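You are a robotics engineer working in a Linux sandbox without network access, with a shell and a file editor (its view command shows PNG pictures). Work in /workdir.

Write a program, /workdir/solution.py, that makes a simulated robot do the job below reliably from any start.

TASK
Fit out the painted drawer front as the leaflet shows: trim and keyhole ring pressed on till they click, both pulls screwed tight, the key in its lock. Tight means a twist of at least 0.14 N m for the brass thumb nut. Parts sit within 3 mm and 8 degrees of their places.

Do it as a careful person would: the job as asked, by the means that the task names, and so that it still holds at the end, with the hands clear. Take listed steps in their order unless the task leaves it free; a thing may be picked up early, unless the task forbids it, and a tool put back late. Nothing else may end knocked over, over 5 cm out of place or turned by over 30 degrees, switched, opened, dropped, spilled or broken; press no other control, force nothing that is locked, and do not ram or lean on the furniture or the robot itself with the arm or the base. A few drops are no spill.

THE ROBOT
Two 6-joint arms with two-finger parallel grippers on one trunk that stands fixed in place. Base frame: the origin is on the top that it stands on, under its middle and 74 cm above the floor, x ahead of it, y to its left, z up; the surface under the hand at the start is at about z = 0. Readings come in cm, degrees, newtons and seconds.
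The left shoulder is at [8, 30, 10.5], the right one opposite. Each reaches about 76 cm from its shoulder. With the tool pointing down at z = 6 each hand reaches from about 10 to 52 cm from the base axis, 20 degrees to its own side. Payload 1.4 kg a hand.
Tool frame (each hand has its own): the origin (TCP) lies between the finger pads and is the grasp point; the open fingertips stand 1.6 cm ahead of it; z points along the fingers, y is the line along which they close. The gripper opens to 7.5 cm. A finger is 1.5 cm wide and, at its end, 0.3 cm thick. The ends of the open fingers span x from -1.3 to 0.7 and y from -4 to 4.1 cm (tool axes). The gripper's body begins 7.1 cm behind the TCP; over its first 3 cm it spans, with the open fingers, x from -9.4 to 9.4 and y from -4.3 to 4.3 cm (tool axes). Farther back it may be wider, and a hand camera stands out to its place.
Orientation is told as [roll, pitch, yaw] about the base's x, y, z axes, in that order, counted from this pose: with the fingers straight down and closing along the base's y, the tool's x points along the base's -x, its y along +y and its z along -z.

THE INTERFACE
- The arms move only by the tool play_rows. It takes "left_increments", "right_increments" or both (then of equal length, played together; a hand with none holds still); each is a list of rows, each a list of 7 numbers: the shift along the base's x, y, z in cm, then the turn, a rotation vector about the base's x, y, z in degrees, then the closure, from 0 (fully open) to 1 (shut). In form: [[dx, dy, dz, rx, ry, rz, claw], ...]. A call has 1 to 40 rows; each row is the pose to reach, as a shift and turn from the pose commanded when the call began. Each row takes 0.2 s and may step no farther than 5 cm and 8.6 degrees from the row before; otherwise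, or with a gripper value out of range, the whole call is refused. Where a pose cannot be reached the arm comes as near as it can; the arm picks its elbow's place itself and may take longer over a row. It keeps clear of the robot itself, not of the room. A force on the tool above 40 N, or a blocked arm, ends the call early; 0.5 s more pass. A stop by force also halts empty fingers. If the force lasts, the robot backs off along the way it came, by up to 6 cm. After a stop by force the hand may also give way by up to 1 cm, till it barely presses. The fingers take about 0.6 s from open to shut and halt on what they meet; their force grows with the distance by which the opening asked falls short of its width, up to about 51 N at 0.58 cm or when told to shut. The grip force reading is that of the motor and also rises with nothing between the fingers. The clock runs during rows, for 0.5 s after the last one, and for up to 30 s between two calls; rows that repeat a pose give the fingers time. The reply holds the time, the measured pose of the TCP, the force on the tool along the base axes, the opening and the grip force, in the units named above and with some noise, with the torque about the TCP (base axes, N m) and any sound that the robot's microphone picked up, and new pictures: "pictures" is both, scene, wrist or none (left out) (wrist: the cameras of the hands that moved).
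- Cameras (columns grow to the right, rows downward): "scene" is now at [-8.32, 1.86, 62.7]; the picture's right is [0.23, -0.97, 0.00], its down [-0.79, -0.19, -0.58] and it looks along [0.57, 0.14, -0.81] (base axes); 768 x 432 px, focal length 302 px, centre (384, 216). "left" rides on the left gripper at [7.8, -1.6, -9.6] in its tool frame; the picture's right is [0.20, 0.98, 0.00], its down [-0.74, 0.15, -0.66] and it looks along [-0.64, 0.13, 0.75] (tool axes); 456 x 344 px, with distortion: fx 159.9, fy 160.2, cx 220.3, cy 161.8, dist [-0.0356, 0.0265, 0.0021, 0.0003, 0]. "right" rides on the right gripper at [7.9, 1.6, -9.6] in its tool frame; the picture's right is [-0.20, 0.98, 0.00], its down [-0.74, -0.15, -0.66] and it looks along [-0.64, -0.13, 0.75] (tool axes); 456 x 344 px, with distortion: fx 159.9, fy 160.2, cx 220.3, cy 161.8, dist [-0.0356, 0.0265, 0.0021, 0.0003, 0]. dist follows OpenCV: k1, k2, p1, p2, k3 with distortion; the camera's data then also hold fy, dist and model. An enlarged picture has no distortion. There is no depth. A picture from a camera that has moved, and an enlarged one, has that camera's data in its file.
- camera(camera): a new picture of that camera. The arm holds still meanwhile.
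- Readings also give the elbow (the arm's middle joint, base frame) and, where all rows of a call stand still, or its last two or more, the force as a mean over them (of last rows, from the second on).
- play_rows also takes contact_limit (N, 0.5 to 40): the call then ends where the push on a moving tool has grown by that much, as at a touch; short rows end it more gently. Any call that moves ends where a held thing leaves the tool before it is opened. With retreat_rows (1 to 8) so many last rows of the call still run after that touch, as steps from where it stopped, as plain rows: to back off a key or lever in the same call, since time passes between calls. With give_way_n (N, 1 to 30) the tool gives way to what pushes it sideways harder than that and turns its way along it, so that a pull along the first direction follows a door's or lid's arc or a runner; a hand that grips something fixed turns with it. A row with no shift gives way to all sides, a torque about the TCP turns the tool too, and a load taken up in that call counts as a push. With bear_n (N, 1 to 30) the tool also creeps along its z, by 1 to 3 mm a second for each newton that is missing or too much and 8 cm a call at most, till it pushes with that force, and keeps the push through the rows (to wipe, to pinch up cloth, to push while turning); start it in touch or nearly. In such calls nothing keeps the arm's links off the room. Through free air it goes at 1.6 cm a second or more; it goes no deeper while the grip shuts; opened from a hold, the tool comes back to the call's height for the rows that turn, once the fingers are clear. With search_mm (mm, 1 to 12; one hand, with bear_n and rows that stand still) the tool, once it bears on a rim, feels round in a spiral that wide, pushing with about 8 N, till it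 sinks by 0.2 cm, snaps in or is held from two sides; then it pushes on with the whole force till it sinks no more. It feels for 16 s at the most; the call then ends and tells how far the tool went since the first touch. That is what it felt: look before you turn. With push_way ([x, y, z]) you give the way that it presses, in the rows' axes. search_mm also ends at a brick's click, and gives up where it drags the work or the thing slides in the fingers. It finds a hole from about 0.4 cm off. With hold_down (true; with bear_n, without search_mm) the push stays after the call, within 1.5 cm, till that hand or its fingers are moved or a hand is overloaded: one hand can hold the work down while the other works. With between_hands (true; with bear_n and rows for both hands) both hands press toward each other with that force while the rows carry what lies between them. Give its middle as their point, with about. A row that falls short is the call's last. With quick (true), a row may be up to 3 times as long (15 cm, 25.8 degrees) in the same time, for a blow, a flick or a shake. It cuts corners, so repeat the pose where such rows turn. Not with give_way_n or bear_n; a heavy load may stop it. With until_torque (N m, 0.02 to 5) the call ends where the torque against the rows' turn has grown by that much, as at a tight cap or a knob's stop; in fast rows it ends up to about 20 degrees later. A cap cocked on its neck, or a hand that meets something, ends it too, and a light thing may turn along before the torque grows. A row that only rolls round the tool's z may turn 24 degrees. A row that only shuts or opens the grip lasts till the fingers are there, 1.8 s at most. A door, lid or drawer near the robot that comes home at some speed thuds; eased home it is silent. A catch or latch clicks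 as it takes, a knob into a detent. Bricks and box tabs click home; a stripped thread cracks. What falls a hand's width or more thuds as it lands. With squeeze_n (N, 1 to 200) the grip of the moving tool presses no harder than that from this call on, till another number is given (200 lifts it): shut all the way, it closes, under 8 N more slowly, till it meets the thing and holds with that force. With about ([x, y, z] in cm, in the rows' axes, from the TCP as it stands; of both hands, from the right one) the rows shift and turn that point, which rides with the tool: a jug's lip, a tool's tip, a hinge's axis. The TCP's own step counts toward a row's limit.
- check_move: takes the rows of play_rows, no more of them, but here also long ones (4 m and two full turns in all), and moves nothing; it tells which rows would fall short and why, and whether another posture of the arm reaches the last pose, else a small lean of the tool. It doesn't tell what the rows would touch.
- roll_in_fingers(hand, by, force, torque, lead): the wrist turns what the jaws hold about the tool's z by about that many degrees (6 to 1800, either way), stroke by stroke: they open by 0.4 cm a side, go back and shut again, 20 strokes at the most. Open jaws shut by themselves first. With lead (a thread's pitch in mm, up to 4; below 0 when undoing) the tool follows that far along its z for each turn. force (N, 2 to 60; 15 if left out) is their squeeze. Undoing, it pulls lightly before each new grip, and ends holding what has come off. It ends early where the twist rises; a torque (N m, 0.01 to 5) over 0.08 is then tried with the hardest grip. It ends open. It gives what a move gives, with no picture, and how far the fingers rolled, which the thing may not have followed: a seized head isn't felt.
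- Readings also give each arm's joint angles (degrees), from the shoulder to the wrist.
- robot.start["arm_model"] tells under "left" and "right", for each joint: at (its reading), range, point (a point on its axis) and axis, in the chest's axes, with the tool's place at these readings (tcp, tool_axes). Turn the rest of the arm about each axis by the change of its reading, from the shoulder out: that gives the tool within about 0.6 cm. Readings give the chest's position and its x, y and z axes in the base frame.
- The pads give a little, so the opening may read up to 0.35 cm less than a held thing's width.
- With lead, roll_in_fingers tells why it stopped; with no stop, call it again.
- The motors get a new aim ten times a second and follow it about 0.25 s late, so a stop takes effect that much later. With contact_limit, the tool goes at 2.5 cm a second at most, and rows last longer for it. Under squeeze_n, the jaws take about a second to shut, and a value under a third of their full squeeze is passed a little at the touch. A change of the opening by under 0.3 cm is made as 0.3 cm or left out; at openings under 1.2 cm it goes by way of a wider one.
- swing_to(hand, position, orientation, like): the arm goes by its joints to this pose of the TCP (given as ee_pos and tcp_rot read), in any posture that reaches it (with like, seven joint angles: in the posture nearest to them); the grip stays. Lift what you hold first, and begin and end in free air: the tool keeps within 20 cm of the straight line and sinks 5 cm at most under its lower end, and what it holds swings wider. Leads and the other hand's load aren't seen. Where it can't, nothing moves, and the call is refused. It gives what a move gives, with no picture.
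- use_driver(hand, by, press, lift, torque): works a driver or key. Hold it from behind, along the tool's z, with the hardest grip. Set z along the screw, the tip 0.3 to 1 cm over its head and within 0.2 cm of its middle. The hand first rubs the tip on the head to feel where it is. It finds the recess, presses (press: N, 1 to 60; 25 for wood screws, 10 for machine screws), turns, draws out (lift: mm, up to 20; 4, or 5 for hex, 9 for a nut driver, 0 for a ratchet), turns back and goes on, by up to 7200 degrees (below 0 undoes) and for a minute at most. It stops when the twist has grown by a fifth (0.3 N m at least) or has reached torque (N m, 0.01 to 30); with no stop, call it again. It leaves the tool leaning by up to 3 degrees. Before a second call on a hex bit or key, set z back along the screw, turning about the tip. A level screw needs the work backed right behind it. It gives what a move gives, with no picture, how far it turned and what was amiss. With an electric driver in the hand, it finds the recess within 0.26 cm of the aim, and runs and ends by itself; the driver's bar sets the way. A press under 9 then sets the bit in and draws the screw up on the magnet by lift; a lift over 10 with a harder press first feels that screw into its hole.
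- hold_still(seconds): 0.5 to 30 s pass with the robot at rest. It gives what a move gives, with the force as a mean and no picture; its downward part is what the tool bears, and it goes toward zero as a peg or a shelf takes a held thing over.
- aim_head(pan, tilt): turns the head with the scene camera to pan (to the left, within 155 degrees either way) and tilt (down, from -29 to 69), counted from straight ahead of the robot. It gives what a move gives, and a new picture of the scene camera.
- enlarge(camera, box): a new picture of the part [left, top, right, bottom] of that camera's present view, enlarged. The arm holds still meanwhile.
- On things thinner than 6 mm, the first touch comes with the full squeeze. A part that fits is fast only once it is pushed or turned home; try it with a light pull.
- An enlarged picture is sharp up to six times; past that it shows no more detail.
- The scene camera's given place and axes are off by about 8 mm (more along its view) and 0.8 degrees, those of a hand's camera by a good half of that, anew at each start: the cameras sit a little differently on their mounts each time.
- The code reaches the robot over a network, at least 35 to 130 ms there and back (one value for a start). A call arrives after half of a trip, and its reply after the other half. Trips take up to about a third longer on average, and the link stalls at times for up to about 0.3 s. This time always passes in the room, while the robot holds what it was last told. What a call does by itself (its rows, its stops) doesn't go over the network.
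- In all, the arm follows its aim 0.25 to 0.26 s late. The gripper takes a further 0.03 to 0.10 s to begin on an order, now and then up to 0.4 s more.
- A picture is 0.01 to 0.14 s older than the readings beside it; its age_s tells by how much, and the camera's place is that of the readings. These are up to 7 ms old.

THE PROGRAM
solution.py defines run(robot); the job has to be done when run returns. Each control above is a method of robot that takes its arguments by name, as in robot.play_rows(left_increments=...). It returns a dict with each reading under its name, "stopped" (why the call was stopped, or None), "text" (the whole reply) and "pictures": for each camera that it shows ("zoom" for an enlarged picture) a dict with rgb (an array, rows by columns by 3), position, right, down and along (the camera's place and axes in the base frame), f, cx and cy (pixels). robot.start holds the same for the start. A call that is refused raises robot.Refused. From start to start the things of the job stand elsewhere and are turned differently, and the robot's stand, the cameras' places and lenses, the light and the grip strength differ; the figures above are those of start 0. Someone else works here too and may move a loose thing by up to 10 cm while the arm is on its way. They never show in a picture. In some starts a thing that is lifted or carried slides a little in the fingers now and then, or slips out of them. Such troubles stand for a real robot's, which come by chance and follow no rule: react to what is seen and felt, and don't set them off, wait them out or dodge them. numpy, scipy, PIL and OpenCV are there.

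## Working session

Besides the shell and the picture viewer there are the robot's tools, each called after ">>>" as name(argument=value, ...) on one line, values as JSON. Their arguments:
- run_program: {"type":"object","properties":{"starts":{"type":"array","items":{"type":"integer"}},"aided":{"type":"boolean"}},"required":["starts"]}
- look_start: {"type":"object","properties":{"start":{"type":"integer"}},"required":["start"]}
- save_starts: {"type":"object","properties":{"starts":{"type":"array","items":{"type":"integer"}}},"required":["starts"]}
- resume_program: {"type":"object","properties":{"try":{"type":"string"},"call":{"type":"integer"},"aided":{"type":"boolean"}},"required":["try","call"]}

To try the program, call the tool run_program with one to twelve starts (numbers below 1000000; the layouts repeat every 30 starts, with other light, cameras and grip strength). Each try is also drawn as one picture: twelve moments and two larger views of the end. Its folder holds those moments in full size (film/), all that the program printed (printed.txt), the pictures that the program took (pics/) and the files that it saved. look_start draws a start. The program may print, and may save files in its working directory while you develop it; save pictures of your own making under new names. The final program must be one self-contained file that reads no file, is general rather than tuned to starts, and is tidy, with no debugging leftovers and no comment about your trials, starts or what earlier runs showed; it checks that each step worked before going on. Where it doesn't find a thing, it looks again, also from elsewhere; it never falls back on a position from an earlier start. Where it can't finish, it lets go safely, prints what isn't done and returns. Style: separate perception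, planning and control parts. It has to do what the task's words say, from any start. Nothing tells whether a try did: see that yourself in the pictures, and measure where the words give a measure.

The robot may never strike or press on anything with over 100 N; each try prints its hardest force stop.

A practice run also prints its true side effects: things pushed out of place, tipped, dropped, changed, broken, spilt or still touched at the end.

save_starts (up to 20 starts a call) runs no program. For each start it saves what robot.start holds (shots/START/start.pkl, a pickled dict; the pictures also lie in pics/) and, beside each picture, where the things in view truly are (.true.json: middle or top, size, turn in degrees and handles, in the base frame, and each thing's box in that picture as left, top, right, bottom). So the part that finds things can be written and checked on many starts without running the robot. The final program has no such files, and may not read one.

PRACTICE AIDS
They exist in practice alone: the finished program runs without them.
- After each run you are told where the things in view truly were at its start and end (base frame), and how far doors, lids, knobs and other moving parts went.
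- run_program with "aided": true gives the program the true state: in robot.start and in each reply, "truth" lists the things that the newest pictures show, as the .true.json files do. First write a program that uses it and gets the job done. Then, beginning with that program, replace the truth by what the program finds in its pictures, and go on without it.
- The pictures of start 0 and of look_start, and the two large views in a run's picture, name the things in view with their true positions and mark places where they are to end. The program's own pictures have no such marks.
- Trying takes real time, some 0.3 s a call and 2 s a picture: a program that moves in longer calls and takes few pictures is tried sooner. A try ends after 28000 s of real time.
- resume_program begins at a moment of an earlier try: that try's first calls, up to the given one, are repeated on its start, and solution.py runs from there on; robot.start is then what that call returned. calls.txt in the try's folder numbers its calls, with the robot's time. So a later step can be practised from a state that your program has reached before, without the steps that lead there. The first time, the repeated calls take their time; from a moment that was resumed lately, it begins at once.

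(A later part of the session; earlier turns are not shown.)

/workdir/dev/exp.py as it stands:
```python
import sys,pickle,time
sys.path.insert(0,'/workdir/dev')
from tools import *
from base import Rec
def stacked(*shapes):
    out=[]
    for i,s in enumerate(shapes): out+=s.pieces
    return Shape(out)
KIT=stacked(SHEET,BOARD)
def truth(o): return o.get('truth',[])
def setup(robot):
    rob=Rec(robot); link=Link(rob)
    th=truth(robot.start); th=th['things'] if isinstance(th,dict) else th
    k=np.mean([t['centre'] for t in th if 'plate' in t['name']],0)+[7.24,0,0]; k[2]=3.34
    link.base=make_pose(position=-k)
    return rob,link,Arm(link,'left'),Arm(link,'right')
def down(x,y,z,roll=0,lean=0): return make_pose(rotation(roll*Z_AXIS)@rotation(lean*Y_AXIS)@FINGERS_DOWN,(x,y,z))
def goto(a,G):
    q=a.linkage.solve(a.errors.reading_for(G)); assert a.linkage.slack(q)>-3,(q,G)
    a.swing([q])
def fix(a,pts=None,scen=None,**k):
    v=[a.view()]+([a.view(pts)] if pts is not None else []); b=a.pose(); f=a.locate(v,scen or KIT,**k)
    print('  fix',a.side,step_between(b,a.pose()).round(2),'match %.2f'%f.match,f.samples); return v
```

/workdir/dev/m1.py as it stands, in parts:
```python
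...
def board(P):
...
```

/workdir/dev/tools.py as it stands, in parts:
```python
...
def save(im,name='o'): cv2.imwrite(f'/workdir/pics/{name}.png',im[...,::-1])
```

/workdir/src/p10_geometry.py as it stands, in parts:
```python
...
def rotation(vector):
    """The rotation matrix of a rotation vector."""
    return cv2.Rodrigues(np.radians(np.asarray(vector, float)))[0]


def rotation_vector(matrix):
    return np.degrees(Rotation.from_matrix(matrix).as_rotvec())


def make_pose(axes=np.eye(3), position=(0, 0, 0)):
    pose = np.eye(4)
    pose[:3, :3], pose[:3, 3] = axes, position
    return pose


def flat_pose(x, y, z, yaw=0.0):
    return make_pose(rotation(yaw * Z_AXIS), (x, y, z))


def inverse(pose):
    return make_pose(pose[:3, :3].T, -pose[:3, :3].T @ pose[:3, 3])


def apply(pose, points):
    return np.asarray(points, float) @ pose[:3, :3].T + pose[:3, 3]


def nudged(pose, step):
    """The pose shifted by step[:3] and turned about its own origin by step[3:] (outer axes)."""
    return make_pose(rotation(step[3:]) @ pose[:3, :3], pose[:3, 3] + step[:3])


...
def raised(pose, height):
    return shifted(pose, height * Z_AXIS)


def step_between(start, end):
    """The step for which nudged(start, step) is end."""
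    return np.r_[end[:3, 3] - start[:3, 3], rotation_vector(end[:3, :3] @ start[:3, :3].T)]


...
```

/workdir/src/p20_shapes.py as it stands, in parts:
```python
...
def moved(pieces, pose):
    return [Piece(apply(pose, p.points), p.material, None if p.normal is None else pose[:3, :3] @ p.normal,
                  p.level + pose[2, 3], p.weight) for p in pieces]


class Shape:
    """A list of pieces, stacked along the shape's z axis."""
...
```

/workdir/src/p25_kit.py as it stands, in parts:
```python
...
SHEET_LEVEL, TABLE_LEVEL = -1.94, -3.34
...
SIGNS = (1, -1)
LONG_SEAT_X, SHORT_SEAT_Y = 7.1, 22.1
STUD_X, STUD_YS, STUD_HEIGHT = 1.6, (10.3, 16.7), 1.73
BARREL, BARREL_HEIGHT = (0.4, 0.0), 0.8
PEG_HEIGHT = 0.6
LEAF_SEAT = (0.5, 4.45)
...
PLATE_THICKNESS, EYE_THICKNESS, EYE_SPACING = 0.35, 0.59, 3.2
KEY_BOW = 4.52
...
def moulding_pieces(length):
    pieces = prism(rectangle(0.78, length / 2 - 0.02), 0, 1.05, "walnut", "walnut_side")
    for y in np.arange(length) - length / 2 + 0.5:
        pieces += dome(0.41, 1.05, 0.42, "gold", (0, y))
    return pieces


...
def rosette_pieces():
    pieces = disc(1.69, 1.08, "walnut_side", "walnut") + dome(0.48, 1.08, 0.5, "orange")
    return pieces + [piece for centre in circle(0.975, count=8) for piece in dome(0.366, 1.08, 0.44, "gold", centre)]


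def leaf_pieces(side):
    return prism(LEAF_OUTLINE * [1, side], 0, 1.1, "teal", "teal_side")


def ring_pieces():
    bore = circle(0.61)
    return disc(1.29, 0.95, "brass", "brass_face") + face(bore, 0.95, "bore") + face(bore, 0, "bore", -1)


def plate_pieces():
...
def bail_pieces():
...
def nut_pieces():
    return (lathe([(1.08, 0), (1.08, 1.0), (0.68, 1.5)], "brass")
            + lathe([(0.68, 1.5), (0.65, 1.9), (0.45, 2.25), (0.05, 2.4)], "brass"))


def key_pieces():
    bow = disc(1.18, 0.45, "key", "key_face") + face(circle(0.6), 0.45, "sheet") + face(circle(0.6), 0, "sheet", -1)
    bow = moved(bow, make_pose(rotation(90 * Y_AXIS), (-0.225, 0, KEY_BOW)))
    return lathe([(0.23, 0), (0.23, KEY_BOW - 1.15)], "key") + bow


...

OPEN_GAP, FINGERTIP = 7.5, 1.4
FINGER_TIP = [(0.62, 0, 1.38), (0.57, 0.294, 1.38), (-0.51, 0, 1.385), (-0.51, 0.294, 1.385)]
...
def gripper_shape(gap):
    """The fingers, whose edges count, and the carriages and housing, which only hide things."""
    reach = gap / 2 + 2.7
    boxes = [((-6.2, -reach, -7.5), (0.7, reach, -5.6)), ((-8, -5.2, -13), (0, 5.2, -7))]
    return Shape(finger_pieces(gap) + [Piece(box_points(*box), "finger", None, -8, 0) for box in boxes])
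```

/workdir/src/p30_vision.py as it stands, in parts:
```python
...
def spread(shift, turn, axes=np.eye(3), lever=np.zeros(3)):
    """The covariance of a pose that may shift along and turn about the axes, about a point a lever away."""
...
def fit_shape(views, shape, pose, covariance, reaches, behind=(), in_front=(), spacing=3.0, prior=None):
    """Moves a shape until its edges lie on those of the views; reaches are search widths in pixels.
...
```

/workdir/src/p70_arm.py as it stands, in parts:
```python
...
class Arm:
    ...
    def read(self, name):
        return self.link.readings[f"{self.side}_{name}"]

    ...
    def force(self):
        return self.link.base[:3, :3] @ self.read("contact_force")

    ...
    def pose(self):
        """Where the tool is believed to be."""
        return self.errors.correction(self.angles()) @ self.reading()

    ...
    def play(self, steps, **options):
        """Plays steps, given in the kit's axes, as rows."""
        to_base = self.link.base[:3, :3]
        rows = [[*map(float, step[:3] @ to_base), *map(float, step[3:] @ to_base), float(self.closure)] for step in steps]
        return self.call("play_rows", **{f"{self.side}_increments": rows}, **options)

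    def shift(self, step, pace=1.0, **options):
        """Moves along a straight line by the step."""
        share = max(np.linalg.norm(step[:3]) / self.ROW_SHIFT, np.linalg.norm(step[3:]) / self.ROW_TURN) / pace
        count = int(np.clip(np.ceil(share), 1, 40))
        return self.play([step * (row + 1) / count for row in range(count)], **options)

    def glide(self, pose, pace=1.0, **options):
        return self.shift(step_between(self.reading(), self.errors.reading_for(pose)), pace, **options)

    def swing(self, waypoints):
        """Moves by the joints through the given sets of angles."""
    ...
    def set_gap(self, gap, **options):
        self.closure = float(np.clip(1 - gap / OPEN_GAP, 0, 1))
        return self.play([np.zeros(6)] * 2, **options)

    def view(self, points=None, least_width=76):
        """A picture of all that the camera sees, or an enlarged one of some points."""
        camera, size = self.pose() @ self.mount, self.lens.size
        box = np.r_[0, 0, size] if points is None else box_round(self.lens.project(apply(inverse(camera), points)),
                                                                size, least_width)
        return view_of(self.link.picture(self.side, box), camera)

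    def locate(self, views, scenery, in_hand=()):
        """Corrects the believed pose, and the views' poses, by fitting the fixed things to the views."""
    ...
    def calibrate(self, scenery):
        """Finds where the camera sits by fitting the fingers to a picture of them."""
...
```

```bash
cd /workdir && grep -v -E '^(left_|right_|chest|head|t:|left j|right j)' runs/010_start12/printed.txt | cut -c1-200; grep -E 'contact_force|mean force|ee_pos|tcp_rot' runs/010_start12/printed.txt | head -24
```

```text
mount [  8.493  -1.601 -10.359] 0.8134180212881588
  fix left [-0.14 -0.33 -0.19 -1.93 -0.3   1.72] match 0.96 896
  fix left [-0.   -0.   -0.01 -0.   -0.    0.01] match 0.96 893
  fix left [ 0.02  0.04 -0.   -0.06 -0.08  0.12] match 0.92 931
  fix left [-0.02 -0.01  0.   -0.    0.02 -0.03] match 0.92 935
0 1 [ 0.03  0.02 -0.08  0.    0.1   0.1 ] [ 0.    0.   -0.11 -0.05 -0.12 -0.12] [-0.2  0.9 -0.3]
0 1 [ 0.03  0.05  0.    0.   -0.    0.1 ] [ 0.    0.   -0.01  0.04 -0.03  0.04] [ 0.1 -0.6 -0.5]
0 1 [ 0.05 -0.01 -0.14  0.21  0.29 -0.  ] [ 0.06 -0.03 -0.14  0.1   0.31 -0.02] [-1.5  0.1 -0.4]
0 1 [ 0.11  0.    0.05 -0.1  -0.1   0.  ] [ 0.1  -0.02  0.07 -0.09 -0.18  0.06] [-0.1 -0.5  0. ]
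0 1 [ 0.11 -0.02 -0.05 -0.    0.    0.1 ] [ 0.1  -0.02 -0.05  0.07  0.04  0.11] [-1.3  0.4 -0.7]
0 1 [ 0.13 -0.07  0.05 -0.   -0.1  -0.  ] [ 0.15 -0.06  0.06 -0.09 -0.16  0.01] [-0.2  0.   0. ]
0 -1 [ 0.01 -0.01  0.   -0.1  -0.1   0.  ] [ 0.    0.   -0.   -0.01 -0.01 -0.02] [ 0.   0.7 -0.1]
0 -1 [-0.01 -0.03 -0.01  0.    0.    0.  ] [-0.   -0.   -0.    0.04 -0.01  0.05] [-0.1 -0.1 -0.1]
0 -1 [-0.14  0.05 -0.05  0.1   0.2  -0.  ] [-0.11  0.06 -0.08  0.1   0.27 -0.02] [ 0.4 -1.1  0.6]
0 -1 [-0.12  0.01 -0.1   0.11  0.2  -0.1 ] [-0.14  0.07 -0.09  0.09  0.16 -0.01] [-0.3  0.6  0.4]
0 -1 [0.   0.05 0.03 0.   0.   0.  ] [-0.    0.    0.   -0.02  0.   -0.02] [0.6 0.  0.1]
0 -1 [-0.11 -0.02 -0.01  0.    0.1  -0.1 ] [-0.04  0.02 -0.03  0.03  0.02  0.01] [ 1.4 -0.8  0.3]
1 1 [ 0.01  0.08 -0.04  0.1  -0.    0.1 ] [-0.06  0.03 -0.    0.05  0.06  0.03] [0.4 0.2 0.4]
1 1 [-0.09  0.06  0.   -0.    0.    0.1 ] [-0.09  0.04  0.01  0.07  0.03  0.05] [0.6 0.  0.1]
1 1 [-0.06  0.14  0.01  0.    0.    0.  ] [-0.1   0.07  0.01 -0.02  0.06 -0.04] [ 2.8 -2.1  0.4]
1 1 [-0.07  0.06  0.    0.    0.1   0.  ] [-0.02  0.14 -0.    0.11  0.06  0.15] [-0.5  0.1 -1.1]
1 1 [ 0.    0.12 -0.01  0.    0.    0.1 ] [-0.03  0.07 -0.01 -0.05 -0.04 -0.06] [ 1.1 -0.5 -0.5]
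1 1 [ 0.04  0.09 -0.01 -0.   -0.1  -0.  ] [ 0.    0.09 -0.   -0.02  0.01  0.01] [ 1.2 -0.4  0.7]
1 -1 [-0.03 -0.03 -0.01  0.    0.1   0.  ] [ 0.    0.   -0.    0.02 -0.03  0.03] [ 0.2 -0.2 -0.6]
1 -1 [-0.02 -0.03  0.01 -0.   -0.   -0.1 ] [ 0.   -0.    0.   -0.01  0.03 -0.01] [0.  0.  0.3]
1 -1 [-0.03 -0.04  0.    0.   -0.   -0.1 ] [ 0.   -0.    0.   -0.02 -0.   -0.02] [0.  0.6 0. ]
1 -1 [-0.04 -0.06  0.02  0.    0.    0.  ] [-0.02 -0.03  0.   -0.04 -0.01 -0.03] [ 0.2  0.1 -0.3]
1 -1 [-0.01 -0.19  0.05 -0.   -0.1  -0.1 ] [ 0.01 -0.17  0.06 -0.08 -0.17 -0.07] [-1.   0.2 -0.6]
1 -1 [ 0.01  0.    0.01 -0.   -0.1   0.  ] [ 0.   -0.    0.    0.01 -0.01 -0.01] [-1.   0.5 -0.3]
2 1 [ 0.05 -0.11  0.11 -0.1  -0.1   0.  ] [ 0.13 -0.14  0.12 -0.16 -0.27  0.02] [-1.3  1.2 -0.4]
2 1 [ 0.06  0.    0.13 -0.1  -0.1   0.  ] [ 0.01 -0.01  0.08 -0.03 -0.06 -0.05] [ 1.1 -0.1 -0.1]
2 1 [ 0.07  0.04 -0.05 -0.   -0.1   0.1 ] [ 0.01 -0.01  0.01  0.03 -0.01  0.04] [-0.3  0.8 -0.3]
2 1 [-0.02 -0.06  0.11  0.    0.1   0.  ] [-0.01 -0.    0.08 -0.01  0.05  0.02] [ 0.6  1.  -0.8]
2 1 [ 0.01 -0.04  0.09 -0.   -0.1  -0.  ] [ 0.02 -0.02  0.09  0.04 -0.04  0.05] [ 0.7 -0.3 -0.3]
2 1 [-0.11  0.07  0.05  0.11  0.3  -0.  ] [-0.05  0.03  0.09  0.04  0.2  -0.04] [-1.   1.4 -0.7]
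2 -1 [ 0.09 -0.05  0.05 -0.01 -0.2   0.  ] [ 0.01 -0.03  0.03  0.01 -0.09  0.03] [ 0.   0.  -0.5]
2 -1 [0.   0.   0.01 0.   0.   0.  ] [-0.   -0.    0.    0.    0.02  0.  ] [ 1.9 -0.2 -0.3]
2 -1 [ 0.04 -0.02 -0.06 -0.1  -0.1   0.  ] [ 0.03 -0.01 -0.06 -0.03 -0.09  0.01] [ 0.7 -0.2  1.3]
2 -1 [-0.01  0.   -0.01  0.    0.    0.  ] [-0.    0.   -0.01 -0.   -0.   -0.  ] [-0.5 -0.2 -0.1]
2 -1 [ 0.    0.02 -0.17  0.    0.    0.  ] [-0.02  0.01 -0.16  0.02 -0.02  0.01] [-0.5  0.9  0.5]
2 -1 [ 0.02 -0.01 -0.02  0.    0.    0.  ] [ 0.03 -0.01 -0.01 -0.01 -0.05  0.02] [-0.3  0.9  0.6]
3 1 [ 0.    0.12 -0.14  0.8   0.08 -0.1 ] [ 0.04  0.11 -0.18  0.68  0.07 -0.11] [-0.6  0.1  0.7]
3 1 [ 0.02 -0.02  0.01  0.    0.    0.  ] [-0.   -0.01  0.    0.04 -0.    0.03] [-0.6  0.3 -0.6]
3 1 [-0.05 -0.04 -0.07  0.6  -0.02 -0.1 ] [-0.03 -0.05 -0.08  0.6   0.04 -0.11] [-0.8  0.8  0. ]
3 1 [0. 0. 0. 0. 0. 0.] [-0.   -0.   -0.   -0.01 -0.03 -0.02] [-1.   1.1 -0.5]
3 1 [ 0.09 -0.05 -0.01  0.6  -0.02 -0.1 ] [ 0.1  -0.04  0.03  0.56  0.03 -0.05] [0.4 0.  0.2]
3 1 [-0.01  0.11  0.04  0.6  -0.02  0.4 ] [-0.02  0.09  0.01  0.52  0.01  0.36] [-0.6  1.3 -0.5]
3 -1 [ 0.05 -0.02 -0.02 -0.2  -0.1   0.  ] [ 0.02 -0.01 -0.01 -0.04 -0.06 -0.01] [ 0.4 -0.4 -0.6]
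3 -1 [-0.12  0.01 -0.16 -0.2   0.2   0.1 ] [-0.14  0.01 -0.17 -0.11  0.17 -0.02] [ 0.  -0.1 -0.3]
3 -1 [-0.02  0.    0.    0.1   0.1  -0.1 ] [ 0.   -0.    0.    0.01  0.02  0.02] [ 0.3 -0.4 -0.3]
3 -1 [ 0.   -0.03  0.07 -0.7   0.12  0.11] [-0.06 -0.11  0.07 -0.54  0.14 -0.08] [ 1.5 -1.6  0.7]
3 -1 [-0.01  0.   -0.01  0.1  -0.   -0.  ] [-0.   -0.   -0.    0.   -0.01  0.  ] [ 0.5 -0.7  0.7]
3 -1 [ 0.07  0.07  0.03 -0.8  -0.18 -0.29] [ 0.08  0.09  0.04 -0.65 -0.24 -0.28] [-0.5 -0.3 -0.9]
4 1 [-0.03 -0.02  0.01 -0.09  0.2   0.1 ] [-0.02 -0.03  0.01 -0.19  0.11  0.06] [-0.6 -0.1 -0.9]
4 1 [-0.01  0.02  0.04 -0.29  0.21  0.1 ] [-0.01  0.03  0.04 -0.29  0.2   0.07] [-0.3  0.6 -0.1]
4 1 [-0.05 -0.03 -0.01  0.1   0.1  -0.1 ] [0.   0.   0.   0.06 0.13 0.01] [-1.2 -0.3 -1.1]
4 1 [0.04 0.02 0.01 0.12 0.6  0.1 ] [ 0.03 -0.03  0.01  0.05  0.58  0.  ] [-0.4  1.3 -1.1]
4 1 [ 0.01 -0.01  0.01 -0.1   0.    0.  ] [ 0.   -0.    0.    0.03  0.01  0.03] [-0.7 -0.5 -0.2]
4 1 [ 0.03 -0.02  0.01  0.11  0.6   0.1 ] [ 0.04 -0.01 -0.   -0.    0.6   0.01] [-1.5  0.2 -1.6]
4 -1 [0. 0. 0. 0. 0. 0.] [ 0.   -0.   -0.    0.02  0.01  0.02] [-0.4  0.  -1.6]
4 -1 [-0.11 -0.07 -0.08  0.    0.1  -0.2 ] [-0.08 -0.   -0.09 -0.15  0.04 -0.02] [-1.2  0.3 -0.6]
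4 -1 [ 0.04  0.02 -0.1  -0.1  -0.2   0.1 ] [-0.01  0.02 -0.09  0.03 -0.07  0.05] [ 0.7  0.1 -0.1]
4 -1 [-0.07  0.    0.11  0.08 -0.6  -0.1 ] [-0.05  0.02  0.13  0.03 -0.48  0.03] [ 0.7 -0.5  0.6]
4 -1 [ 0.05 -0.02 -0.03 -0.02 -0.6  -0.1 ] [ 0.02 -0.01 -0.03 -0.03 -0.51 -0.08] [ 1.3 -1.2  0.5]
4 -1 [-0.02  0.01 -0.01 -0.1   0.1   0.  ] [-0.    0.   -0.   -0.04  0.03 -0.03] [-0.1 -0.8  0. ]
5 1 [ 0.07  0.06 -0.05 -0.2  -0.2   0.5 ] [-0.01 -0.02 -0.11 -0.07 -0.15  0.24] [ 2.6 -1.5  0.5]
5 1 [-0.06 -0.06  0.    0.1  -0.    0.2 ] [-0.01 -0.02  0.05 -0.05 -0.08  0.35] [ 0.1 -1.  -0.4]
5 1 [ 0.02 -0.09  0.01 -0.   -0.1   0.2 ] [ 0.01 -0.02 -0.    0.   -0.03  0.26] [ 2.9 -0.7  0.3]
5 1 [-0.04  0.12 -0.02  0.    0.1   0.4 ] [-0.03 -0.01  0.01  0.06  0.01  0.38] [-0.2 -0.5 -0.7]
5 1 [-0.05 -0.13  0.05 -0.   -0.1   0.3 ] [-0.01 -0.02 -0.    0.02 -0.02  0.38] [ 1.3 -0.8 -0.1]
5 1 [ 0.03  0.04 -0.03  0.   -0.    0.6 ] [-0.03 -0.02 -0.02 -0.    0.02  0.42] [ 0.8 -0.4 -0.1]
5 -1 [-0.02 -0.01 -0.01  0.1   0.1  -0.1 ] [-0.   -0.   -0.    0.02 -0.01  0.02] [1.4 0.2 0.4]
5 -1 [-0.02 -0.01  0.01 -0.1  -0.   -0.3 ] [ 0.    0.02  0.01 -0.06  0.03 -0.26] [ 0.3 -0.4 -0.1]
5 -1 [ 0.   -0.01  0.   -0.    0.   -0.2 ] [-0.    0.01 -0.   -0.01 -0.02 -0.15] [ 0.9 -0.7  0.5]
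5 -1 [ 0.02  0.06 -0.03  0.1   0.1  -0.3 ] [ 0.01  0.02  0.    0.07  0.04 -0.24] [-0.9  0.6 -0.9]
5 -1 [ 0.    0.    0.01 -0.1  -0.1  -0.3 ] [-0.    0.03  0.   -0.09 -0.02 -0.42] [ 0.  -0.1 -0.3]
5 -1 [-0.02  0.01  0.01  0.   -0.   -0.7 ] [-0.02  0.02  0.    0.03 -0.02 -0.61] [-0.2 -0.2  0. ]
  fix left [ 0.03  0.01 -0.04 -0.   -0.07  0.06] match 0.86 1159
z 2.681378421692903
stopped in row 7 (left hand): the force on the tool changed by as much as was asked; the commanded pose now lies on the row's line, as far along as the tool got
  fix left [-0.01 -0.03  0.01 -0.01 -0.1  -0.05] match 0.86 1406
touch z [-1.848 13.028  1.452]
  fix left [-0.01  0.01  0.03  0.04 -0.07 -0.02] match 0.85 1408
press z [-1.858 13.035  1.447]
  fix left [ 0.02  0.04  0.07 -0.05 -0.02  0.11] match 0.86 1410
press z [-1.871 13.05   1.435]
[-1.941 13.155  3.17 ]
  fix left [ 0.01 -0.07 -0.07 -0.08  0.03 -0.  ] match 0.85 1146
mount [ 7.995  1.766 -8.496] 0.8796238692414162
  fix right [-0.06 -0.18 -0.3   0.19  1.22  0.71] match 0.95 915
  fix right [-0.  0. -0. -0.  0.  0.] match 0.96 914
  fix right [ 0.13 -0.11 -0.   -0.11 -0.01 -0.05] match 0.91 979
  fix right [ 0.06  0.06 -0.01  0.21 -0.07 -0.07] match 0.91 976
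  fix right [-0.04 -0.06 -0.03 -0.14  0.04  0.06] match 0.84 1224
z 2.586816687550153
stopped in row 8 (right hand): the force on the tool changed by as much as was asked; the commanded pose now lies on the row's line, as far along as the tool got
  fix right [-0.01  0.07  0.01 -0.02 -0.12  0.19] match 0.86 1514
touch z [ -2.109 -13.007   1.471]
  fix right [ 0.01 -0.01  0.03  0.05 -0.02 -0.09] match 0.86 1521
press z [ -2.07  -12.963   1.441]
  fix right [ 0.06 -0.09  0.12  0.1  -0.06 -0.05] match 0.86 1518
press z [ -2.08  -12.992   1.429]
[ -2.177 -12.967   2.929]
  fix right [ 0.02  0.12 -0.14  0.15  0.06 -0.03] match 0.83 1254
left_ee_pos: [27.57, 15.4, 5.03]
left_tcp_rot: [1.8, -0.3, -1.9]
left_contact_force: [0.9, 0.4, 0.0]
right_ee_pos: [39.93, -29.58, 11.87]
right_tcp_rot: [0.3, 1.6, 0.1]
right_contact_force: [0.4, -0.7, -0.3]
left_ee_pos: [27.57, 15.4, 4.99]
left_tcp_rot: [1.4, -0.8, -1.9]
left_contact_force: [-0.2, 0.0, 9.3]
left_mean force: [0.82, -0.18, 8.78]
right_ee_pos: [39.93, -29.58, 11.87]
right_tcp_rot: [0.3, 1.6, 0.1]
right_contact_force: [0.2, -0.1, -0.5]
right_mean force: [0.04, 0.04, -0.15]
left_ee_pos: [27.54, 15.37, 4.9]
left_tcp_rot: [0.5, -1.3, -2.0]
left_contact_force: [0.3, 0.8, 24.2]
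left_mean force: [0.82, 1.19, 22.73]
right_ee_pos: [39.93, -29.58, 11.87]
right_tcp_rot: [0.3, 1.6, 0.1]
right_contact_force: [-0.3, -1.0, 0.2]
right_mean force: [-0.15, 0.05, 0.07]
left_ee_pos: [32.08, 32.11, 13.64]
left_tcp_rot: [1.9, 1.0, -1.5]
```

```bash
cd /workdir
sed -i 's/OPEN_GAP, FINGERTIP = 7.5, 1.4/OPEN_GAP, FINGERTIP = 7.5, 1.45/' src/p25_kit.py
cat > src/p27_parts.py <<'E'


@dataclass(eq=False)
class Kind:
    """A kind of part. Its frame has its origin under it and z up, as it sits on the board."""
    name: str
    shape: Shape
    seats: list          # its places on the board
    entry: float         # the height of its origin at which it first meets its peg, stud or barrel
    symmetry: int        # how many turns about z leave it looking the same
    grip_points: list    # where the middle of the pads may go, the best first
    grip_yaws: list      # the tool's turn about z; at 0 the fingers close along y
    width: float         # between the pads
    floor: float = 0.25  # the fingertips stay above this


@dataclass(eq=False)
class Part:
    kind: Kind
    pose: np.ndarray
    seated: bool = False


def along_y(z, *places):
    return [(0, y, z) for y in places]


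ANY_YAW = list(range(0, 360, 15))
ACROSS_X = [90, -90]
PULL_Y = sum(STUD_YS) / 2
LONG_MOULDING = Kind("long moulding", Shape(moulding_pieces(40)), [flat_pose(s * LONG_SEAT_X, 0, 0) for s in SIGNS],
                     PEG_HEIGHT, 2, along_y(0.65, 0, 2, -2, 4, -4), ACROSS_X, 1.56)
SHORT_MOULDING = Kind("short moulding", Shape(moulding_pieces(10)), [flat_pose(0, s * SHORT_SEAT_Y, 0, 90) for s in SIGNS],
                      PEG_HEIGHT, 2, along_y(0.65, 0, 1.5, -1.5, 3, -3), ACROSS_X, 1.56)
ROSETTE = Kind("rosette", Shape(rosette_pieces()),
               [flat_pose(s * LONG_SEAT_X, t * SHORT_SEAT_Y, 0) for s in SIGNS for t in SIGNS],
               PEG_HEIGHT, 8, along_y(0.65, 0), ANY_YAW, 3.38)
LEAVES = [Kind(name, Shape(leaf_pieces(s)), [flat_pose(LEAF_SEAT[0], s * LEAF_SEAT[1], 0)], PEG_HEIGHT, 1,
               along_y(0.65, 0), [s * 22, s * 22 + 180], 3.7) for name, s in (("left leaf", 1), ("right leaf", -1))]
RING = Kind("keyhole ring", Shape(ring_pieces()), [flat_pose(*BARREL, 0)], BARREL_HEIGHT, 24, along_y(0.6, 0), ANY_YAW, 2.58)
PLATE = Kind("back plate", Shape(plate_pieces()), [flat_pose(STUD_X, s * PULL_Y, 0) for s in SIGNS], STUD_HEIGHT, 2,
             along_y(0.2, 0), ACROSS_X, 3.8, -0.3)
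BAIL = Kind("bail", Shape(bail_pieces()), [flat_pose(STUD_X, s * PULL_Y, PLATE_THICKNESS) for s in SIGNS], STUD_HEIGHT, 1,
            [(-4.3, 0, 0.3)], ACROSS_X, 1.54, -0.15)
NUT = Kind("thumb nut", Shape(nut_pieces()),
           [flat_pose(STUD_X, s * y, PLATE_THICKNESS + EYE_THICKNESS) for s in SIGNS for y in STUD_YS], STUD_HEIGHT, 24,
           along_y(0.6, 0), ANY_YAW, 2.16, 0.2)
KEY = Kind("key", Shape(key_pieces()), [flat_pose(*BARREL, -1.0)], BARREL_HEIGHT, 2, along_y(KEY_BOW, 0), ACROSS_X, 0.45)
E
cat > solution.py <<'E'
import sys
sys.path.insert(0,'/workdir/dev')
from exp2 import *
def run(robot):
    rob,link,L,R=setup(robot)
    try:
        W=Exp(rob,L,R); W.start()
        W.job(L,ROSETTE,flat_pose(19.26,25,SHEET_LEVEL),ROSETTE.seats[0],yaw=0,syaw=45)
        W.job(L,SHORT_MOULDING,flat_pose(10.75,29,SHEET_LEVEL,90),SHORT_MOULDING.seats[0],yaw=-90)
        W.job(L,LEAVES[0],flat_pose(8.1,38.5,SHEET_LEVEL),LEAVES[0].seats[0],yaw=22)
        W.job(L,LONG_MOULDING,flat_pose(14.56,0,SHEET_LEVEL),LONG_MOULDING.seats[0],yaw=-90,lean=-5)
    finally: rob.save(); pickle.dump(W.log,open('W.pkl','wb'))
E
cat > dev/exp2.py <<'E'
from exp import *
def grasp_pose(kind,yaw,lean,point=0):
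    axes=rotation(yaw*Z_AXIS)@rotation(lean*Y_AXIS)@FINGERS_DOWN
    G=make_pose(axes,kind.grip_points[point]-axes@[.05,0,FINGERTIP-.4])
    low=apply(G,[(.62,0,FINGERTIP),(-.51,0,FINGERTIP)])[:,2].min()
    return raised(G,max(0,kind.floor-low))
def heard(r): return [l for l in r['text'].split('\n') if not l.startswith(('left','right','chest','head','t:'))]
def around(shape,pose,pad=.8,maxr=5):
    c=np.clip(shape.corners,-maxr,maxr); return apply(pose,c+np.sign(c-c.mean(0))*pad)
class Exp:
    def __init__(s,rob,L,R): s.rob=rob; s.L=L; s.R=R; s.pieces=list(KIT.pieces); s.scen=KIT; s.log=[]
    def start(s,arms=None):
        for a,g in ((s.L,1),(s.R,-1)):
            if arms is None or a in arms:
                goto(a,down(3,g*14,9)); f=a.calibrate(KIT); print('mount',a.mount[:3,3],f.match); fix(a)
            s.park(a)
    def park(s,a): a.swing([np.array([-45,-10,95,70,90,0.])])
    def note(s,tag,views,**k): s.log.append(dict(tag=tag,views=[(v.rgb,v.focal,v.centre,v.pose) for v in views],**k))
    def truth(s,name):
        for n,k,o in s.rob.log[::-1]:
            th=truth(o); th=th['things'] if isinstance(th,dict) else th
            if th: return [((np.array(t['centre'])+s.L.link.base[:3,3]).round(2).tolist(),t['yaw'],t['tilt']) for t in th if name.split()[-1] in t['name']]
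    def look_part(s,a,kind,P,reach=[25,18,12,8,5,3,2],cov=None):
        v=[a.view(),a.view(around(kind.shape,P))]; b=a.pose()
        f=a.locate(v,s.scen); g=(gripper_shape(a.gap()),a.pose())
        F=fit_shape(v,kind.shape,P,spread(np.array([.5,.5,.1]),np.array([.5,.5,5])) if cov is None else cov,reach,behind=[(s.scen,np.eye(4))],in_front=[g])
        print('  look',step_between(b,a.pose()).round(2),'m%.2f'%f.match,'part',F.pose[:3,3].round(2),rotation_vector(F.pose[:3,:3]).round(1),'m%.2f'%F.match)
        s.note('part',v,kind=kind.name,pose=F.pose,tool=a.pose(),gap=a.gap()); return F.pose
    def look_held(s,a,kind,H,seat=None,cov=None):
        T=a.pose(); pts=around(kind.shape,T@H)
        if seat is not None: pts=np.vstack([pts,around(kind.shape,seat)])
        v=[a.view(),a.view(pts)]; f=a.locate(v,s.scen,in_hand=[(kind.shape,H)]); T2=a.pose()
        F=fit_shape(v,kind.shape,T2@H,spread(.15,2.) if cov is None else cov,[14,9,6,4,3,2],behind=[(s.scen,np.eye(4))],in_front=[(gripper_shape(a.gap()),T2)])
        H2=inverse(T2)@F.pose
        print('  held',step_between(T,T2).round(2),'m%.2f'%f.match,'dH',step_between(T2@H,F.pose).round(2),'m%.2f'%F.match,'err',step_between(seat,F.pose).round(2) if seat is not None else F.pose[:3,3].round(2))
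        s.note('held',v,kind=kind.name,pose=F.pose,tool=T2,gap=a.gap()); return H2
    def pick(s,a,kind,P,yaw,lean=0,point=0,lift=3):
        print('PICK',kind.name); g=grasp_pose(kind,yaw,lean,point)
        a.closure=1-min(7.5,kind.width+2)/7.5
        goto(a,raised(P@g,7)); fix(a,scen=s.scen); a.glide(raised(P@g,2.5)); P=s.look_part(a,kind,P)
        a.glide(raised(P@g,1.0),.4); P=s.look_part(a,kind,P,[8,5,3,2]); a.glide(P@g,.2); a.glide(P@g); P=s.look_part(a,kind,P,[5,3,2]); print('  at',step_between(P@g,a.pose()).round(2))
        r=a.set_gap(0); print('  gap',a.gap(),a.read('grasp_force'),heard(r)); H=inverse(a.pose())@P
        H=s.look_held(a,kind,H); r=a.shift(np.array([0,0,lift,0,0,0.]),.5); print('  gap',a.gap(),heard(r)); H=s.look_held(a,kind,H); print('  truth',s.truth(kind.name)); return H
    def hover(s,a,kind,H,seat,off=(0,0,0,0,0,0)):
        top=seat.copy(); top[2,3]=kind.entry; top=nudged(top,np.array(off,float))
        goto(a,raised(a.pose(),2)); goto(a,raised(top,4)@inverse(H)); fix(a,scen=s.scen,in_hand=[(kind.shape,H)])
        for h in (1.2,.35,.3,.3):
            a.glide(raised(top,h)@inverse(H),.4); H=s.look_held(a,kind,H,seat)
            e=step_between(top,a.pose()@H)
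            if h<1 and np.linalg.norm(e[:2])<.06: break
        return H
    def show(s,a,H,seat,r): print('   ',step_between(seat,a.pose()@H).round(2),'F',a.force().round(1),'gap',a.gap(),heard(r))
    def job(s,a,kind,P,seat,yaw,lean=0,syaw=0,press=(4,8,14,22,30)):
        H=s.pick(a,kind,P,yaw,lean); seat=seat@flat_pose(0,0,0,syaw); print('PLACE'); H=s.hover(a,kind,H,seat)
        r=a.shift(np.array([0,0,-(a.pose()@H)[2,3]+seat[2,3]-.8,0,0,0]),.06,contact_limit=3); s.show(a,H,seat,r); H=s.look_held(a,kind,H,seat)
        for n in press:
            r=a.play([np.zeros(6)]*10,bear_n=n); print('  bear',n); s.show(a,H,seat,r); H=s.look_held(a,kind,H,seat)
            if 'click' in r['text']: break
        s.release(a,kind,H,seat)
    def release(s,a,kind,H,seat):
        P=a.pose()@H; r=a.set_gap(kind.width+1.2); print('  open',a.force().round(1),heard(r)); a.shift(np.array([0,0,3,0,0,0.]),.4)
        P=s.look_part(a,kind,P,[14,9,6,4,3,2],spread(.2,2)); print('  RESULT',step_between(seat,P).round(2),s.truth(kind.name))
        s.pieces+=moved(kind.shape.pieces,P); s.scen=Shape(s.pieces); a.shift(np.array([0,0,4,0,0,0.]))
E
cd dev && python3 -c "import exp2"
```

```text
(no output)
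```

>>> run_program(starts=[12], aided=true)

```text
start 12: the program crashed; ended at 12 s after 8 calls; force stops 0; side effects: none; picture: runs/011_start12/film.png
truly, at the start (base frame, cm): brass back plate middle [22.0, 36.5, 2.9], turned -90.0 degrees; brass bail pull middle [28.1, 35.5, 2.2], turned -90.0 degrees; brass back plate middle [22.0, -32.5, 2.9], turned -90.0 degrees; brass bail pull middle [28.1, -31.5, 2.2], turned -90.0 degrees; drawer key middle [49.5, -36.5, 4.3], turned -90.0 degrees; long moulding middle [43.8, 2.0, 2.1], turned -90.0 degrees; short moulding middle [40.0, 31.0, 2.1], turned -90.0 degrees; left carved leaf middle [37.3, 40.5, 2.0], turned -90.0 degrees; corner rosette middle [48.5, 27.0, 2.1], turned -90.0 degrees; corner rosette middle [49.3, 33.5, 2.1], turned -90.0 degrees; brass thumb nut middle [31.0, 49.4, 1.0], turned -166.0 degrees; brass thumb nut middle [44.5, 41.0, 2.6], turned 90.0 degrees; long moulding middle [48.6, 2.0, 2.1], turned -90.0 degrees; short moulding middle [17.0, -27.4, 0.7], turned 177.0 degrees; right carved leaf middle [37.3, -36.5, 2.0], turned -90.0 degrees; corner rosette middle [44.1, -25.7, 2.1], turned 102.0 degrees
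truly, at the end (base frame, cm): brass back plate middle [22.0, 36.5, 2.9], turned -90.0 degrees; brass bail pull middle [28.1, 35.5, 2.2], turned -90.0 degrees; brass back plate middle [22.0, -32.5, 2.9], turned -90.0 degrees; brass bail pull middle [28.1, -31.5, 2.2], turned -90.0 degrees; drawer key middle [49.5, -36.5, 4.3], turned -90.0 degrees; long moulding middle [43.8, 2.0, 2.1], turned -90.0 degrees; short moulding middle [40.0, 31.0, 2.1], turned -90.0 degrees; left carved leaf middle [37.3, 40.5, 2.0], turned -90.0 degrees; corner rosette middle [48.5, 27.0, 2.1], turned -90.0 degrees; corner rosette middle [49.3, 33.5, 2.1], turned -90.0 degrees; brass thumb nut middle [31.0, 49.4, 1.0], turned -166.0 degrees; brass thumb nut middle [44.5, 41.0, 2.6], turned 90.0 degrees; long moulding middle [48.6, 2.0, 2.1], turned -90.0 degrees; short moulding middle [17.0, -27.4, 0.7], turned 177.0 degrees; right carved leaf middle [37.3, -36.5, 2.0], turned -90.0 degrees; corner rosette middle [44.1, -25.7, 2.1], turned 102.0 degrees
mount [  8.492  -1.604 -10.359] 0.8154454411684021
  fix left [-0.13 -0.3  -0.18 -1.9  -0.35  1.74] match 0.96 895
mount [ 7.992  1.763 -8.499] 0.8769342928461373
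  fix right [-0.08 -0.23 -0.24  0.22  1.23  0.54] match 0.95 926
PICK rosette
Traceback (most recent call last):
  File "solution.py", line 8, in run
    W.job(L,ROSETTE,flat_pose(19.26,25,SHEET_LEVEL),ROSETTE.seats[0],yaw=0,syaw=45)
    ~~~~~^^^^^^^^^^^^^^^^^^^^^^^^^^^^^^^^^^^^^^^^^^^^^^^^^^^^^^^^^^^^^^^^^^^^^^^^^^
  File "/workdir/dev/exp2.py", line 54, in job
    H=s.pick(a,kind,P,yaw,lean); seat=seat@flat_pose(0,0,0,syaw); print('PLACE'); H=s.hover(a,kind,H,seat)
  File "/workdir/dev/exp2.py", line 40, in pick
    goto(a,raised(P@g,7)); fix(a,scen=s.scen); a.glide(raised(P@g,2.5)); P=s.look_part(a,kind,P)
    ~~~~^^^^^^^^^^^^^^^^^
  File "/workdir/dev/exp.py", line 19, in goto
    q=a.linkage.solve(a.errors.reading_for(G)); assert a.linkage.slack(q)>-3,(q,G)
                                                       ^^^^^^^^^^^^^^^^^^^^^
AssertionError: (array([ 4.377, 57.349, 24.297, 99.436, 91.496,  2.738]), array([[-1.  ,  0.  ,  0.  , 19.31],
       [ 0.  ,  1.  ,  0.  , 25.  ],
       [ 0.  ,  0.  , -1.  ,  6.76],
       [ 0.  ,  0.  ,  0.  ,  1.  ]]))
```

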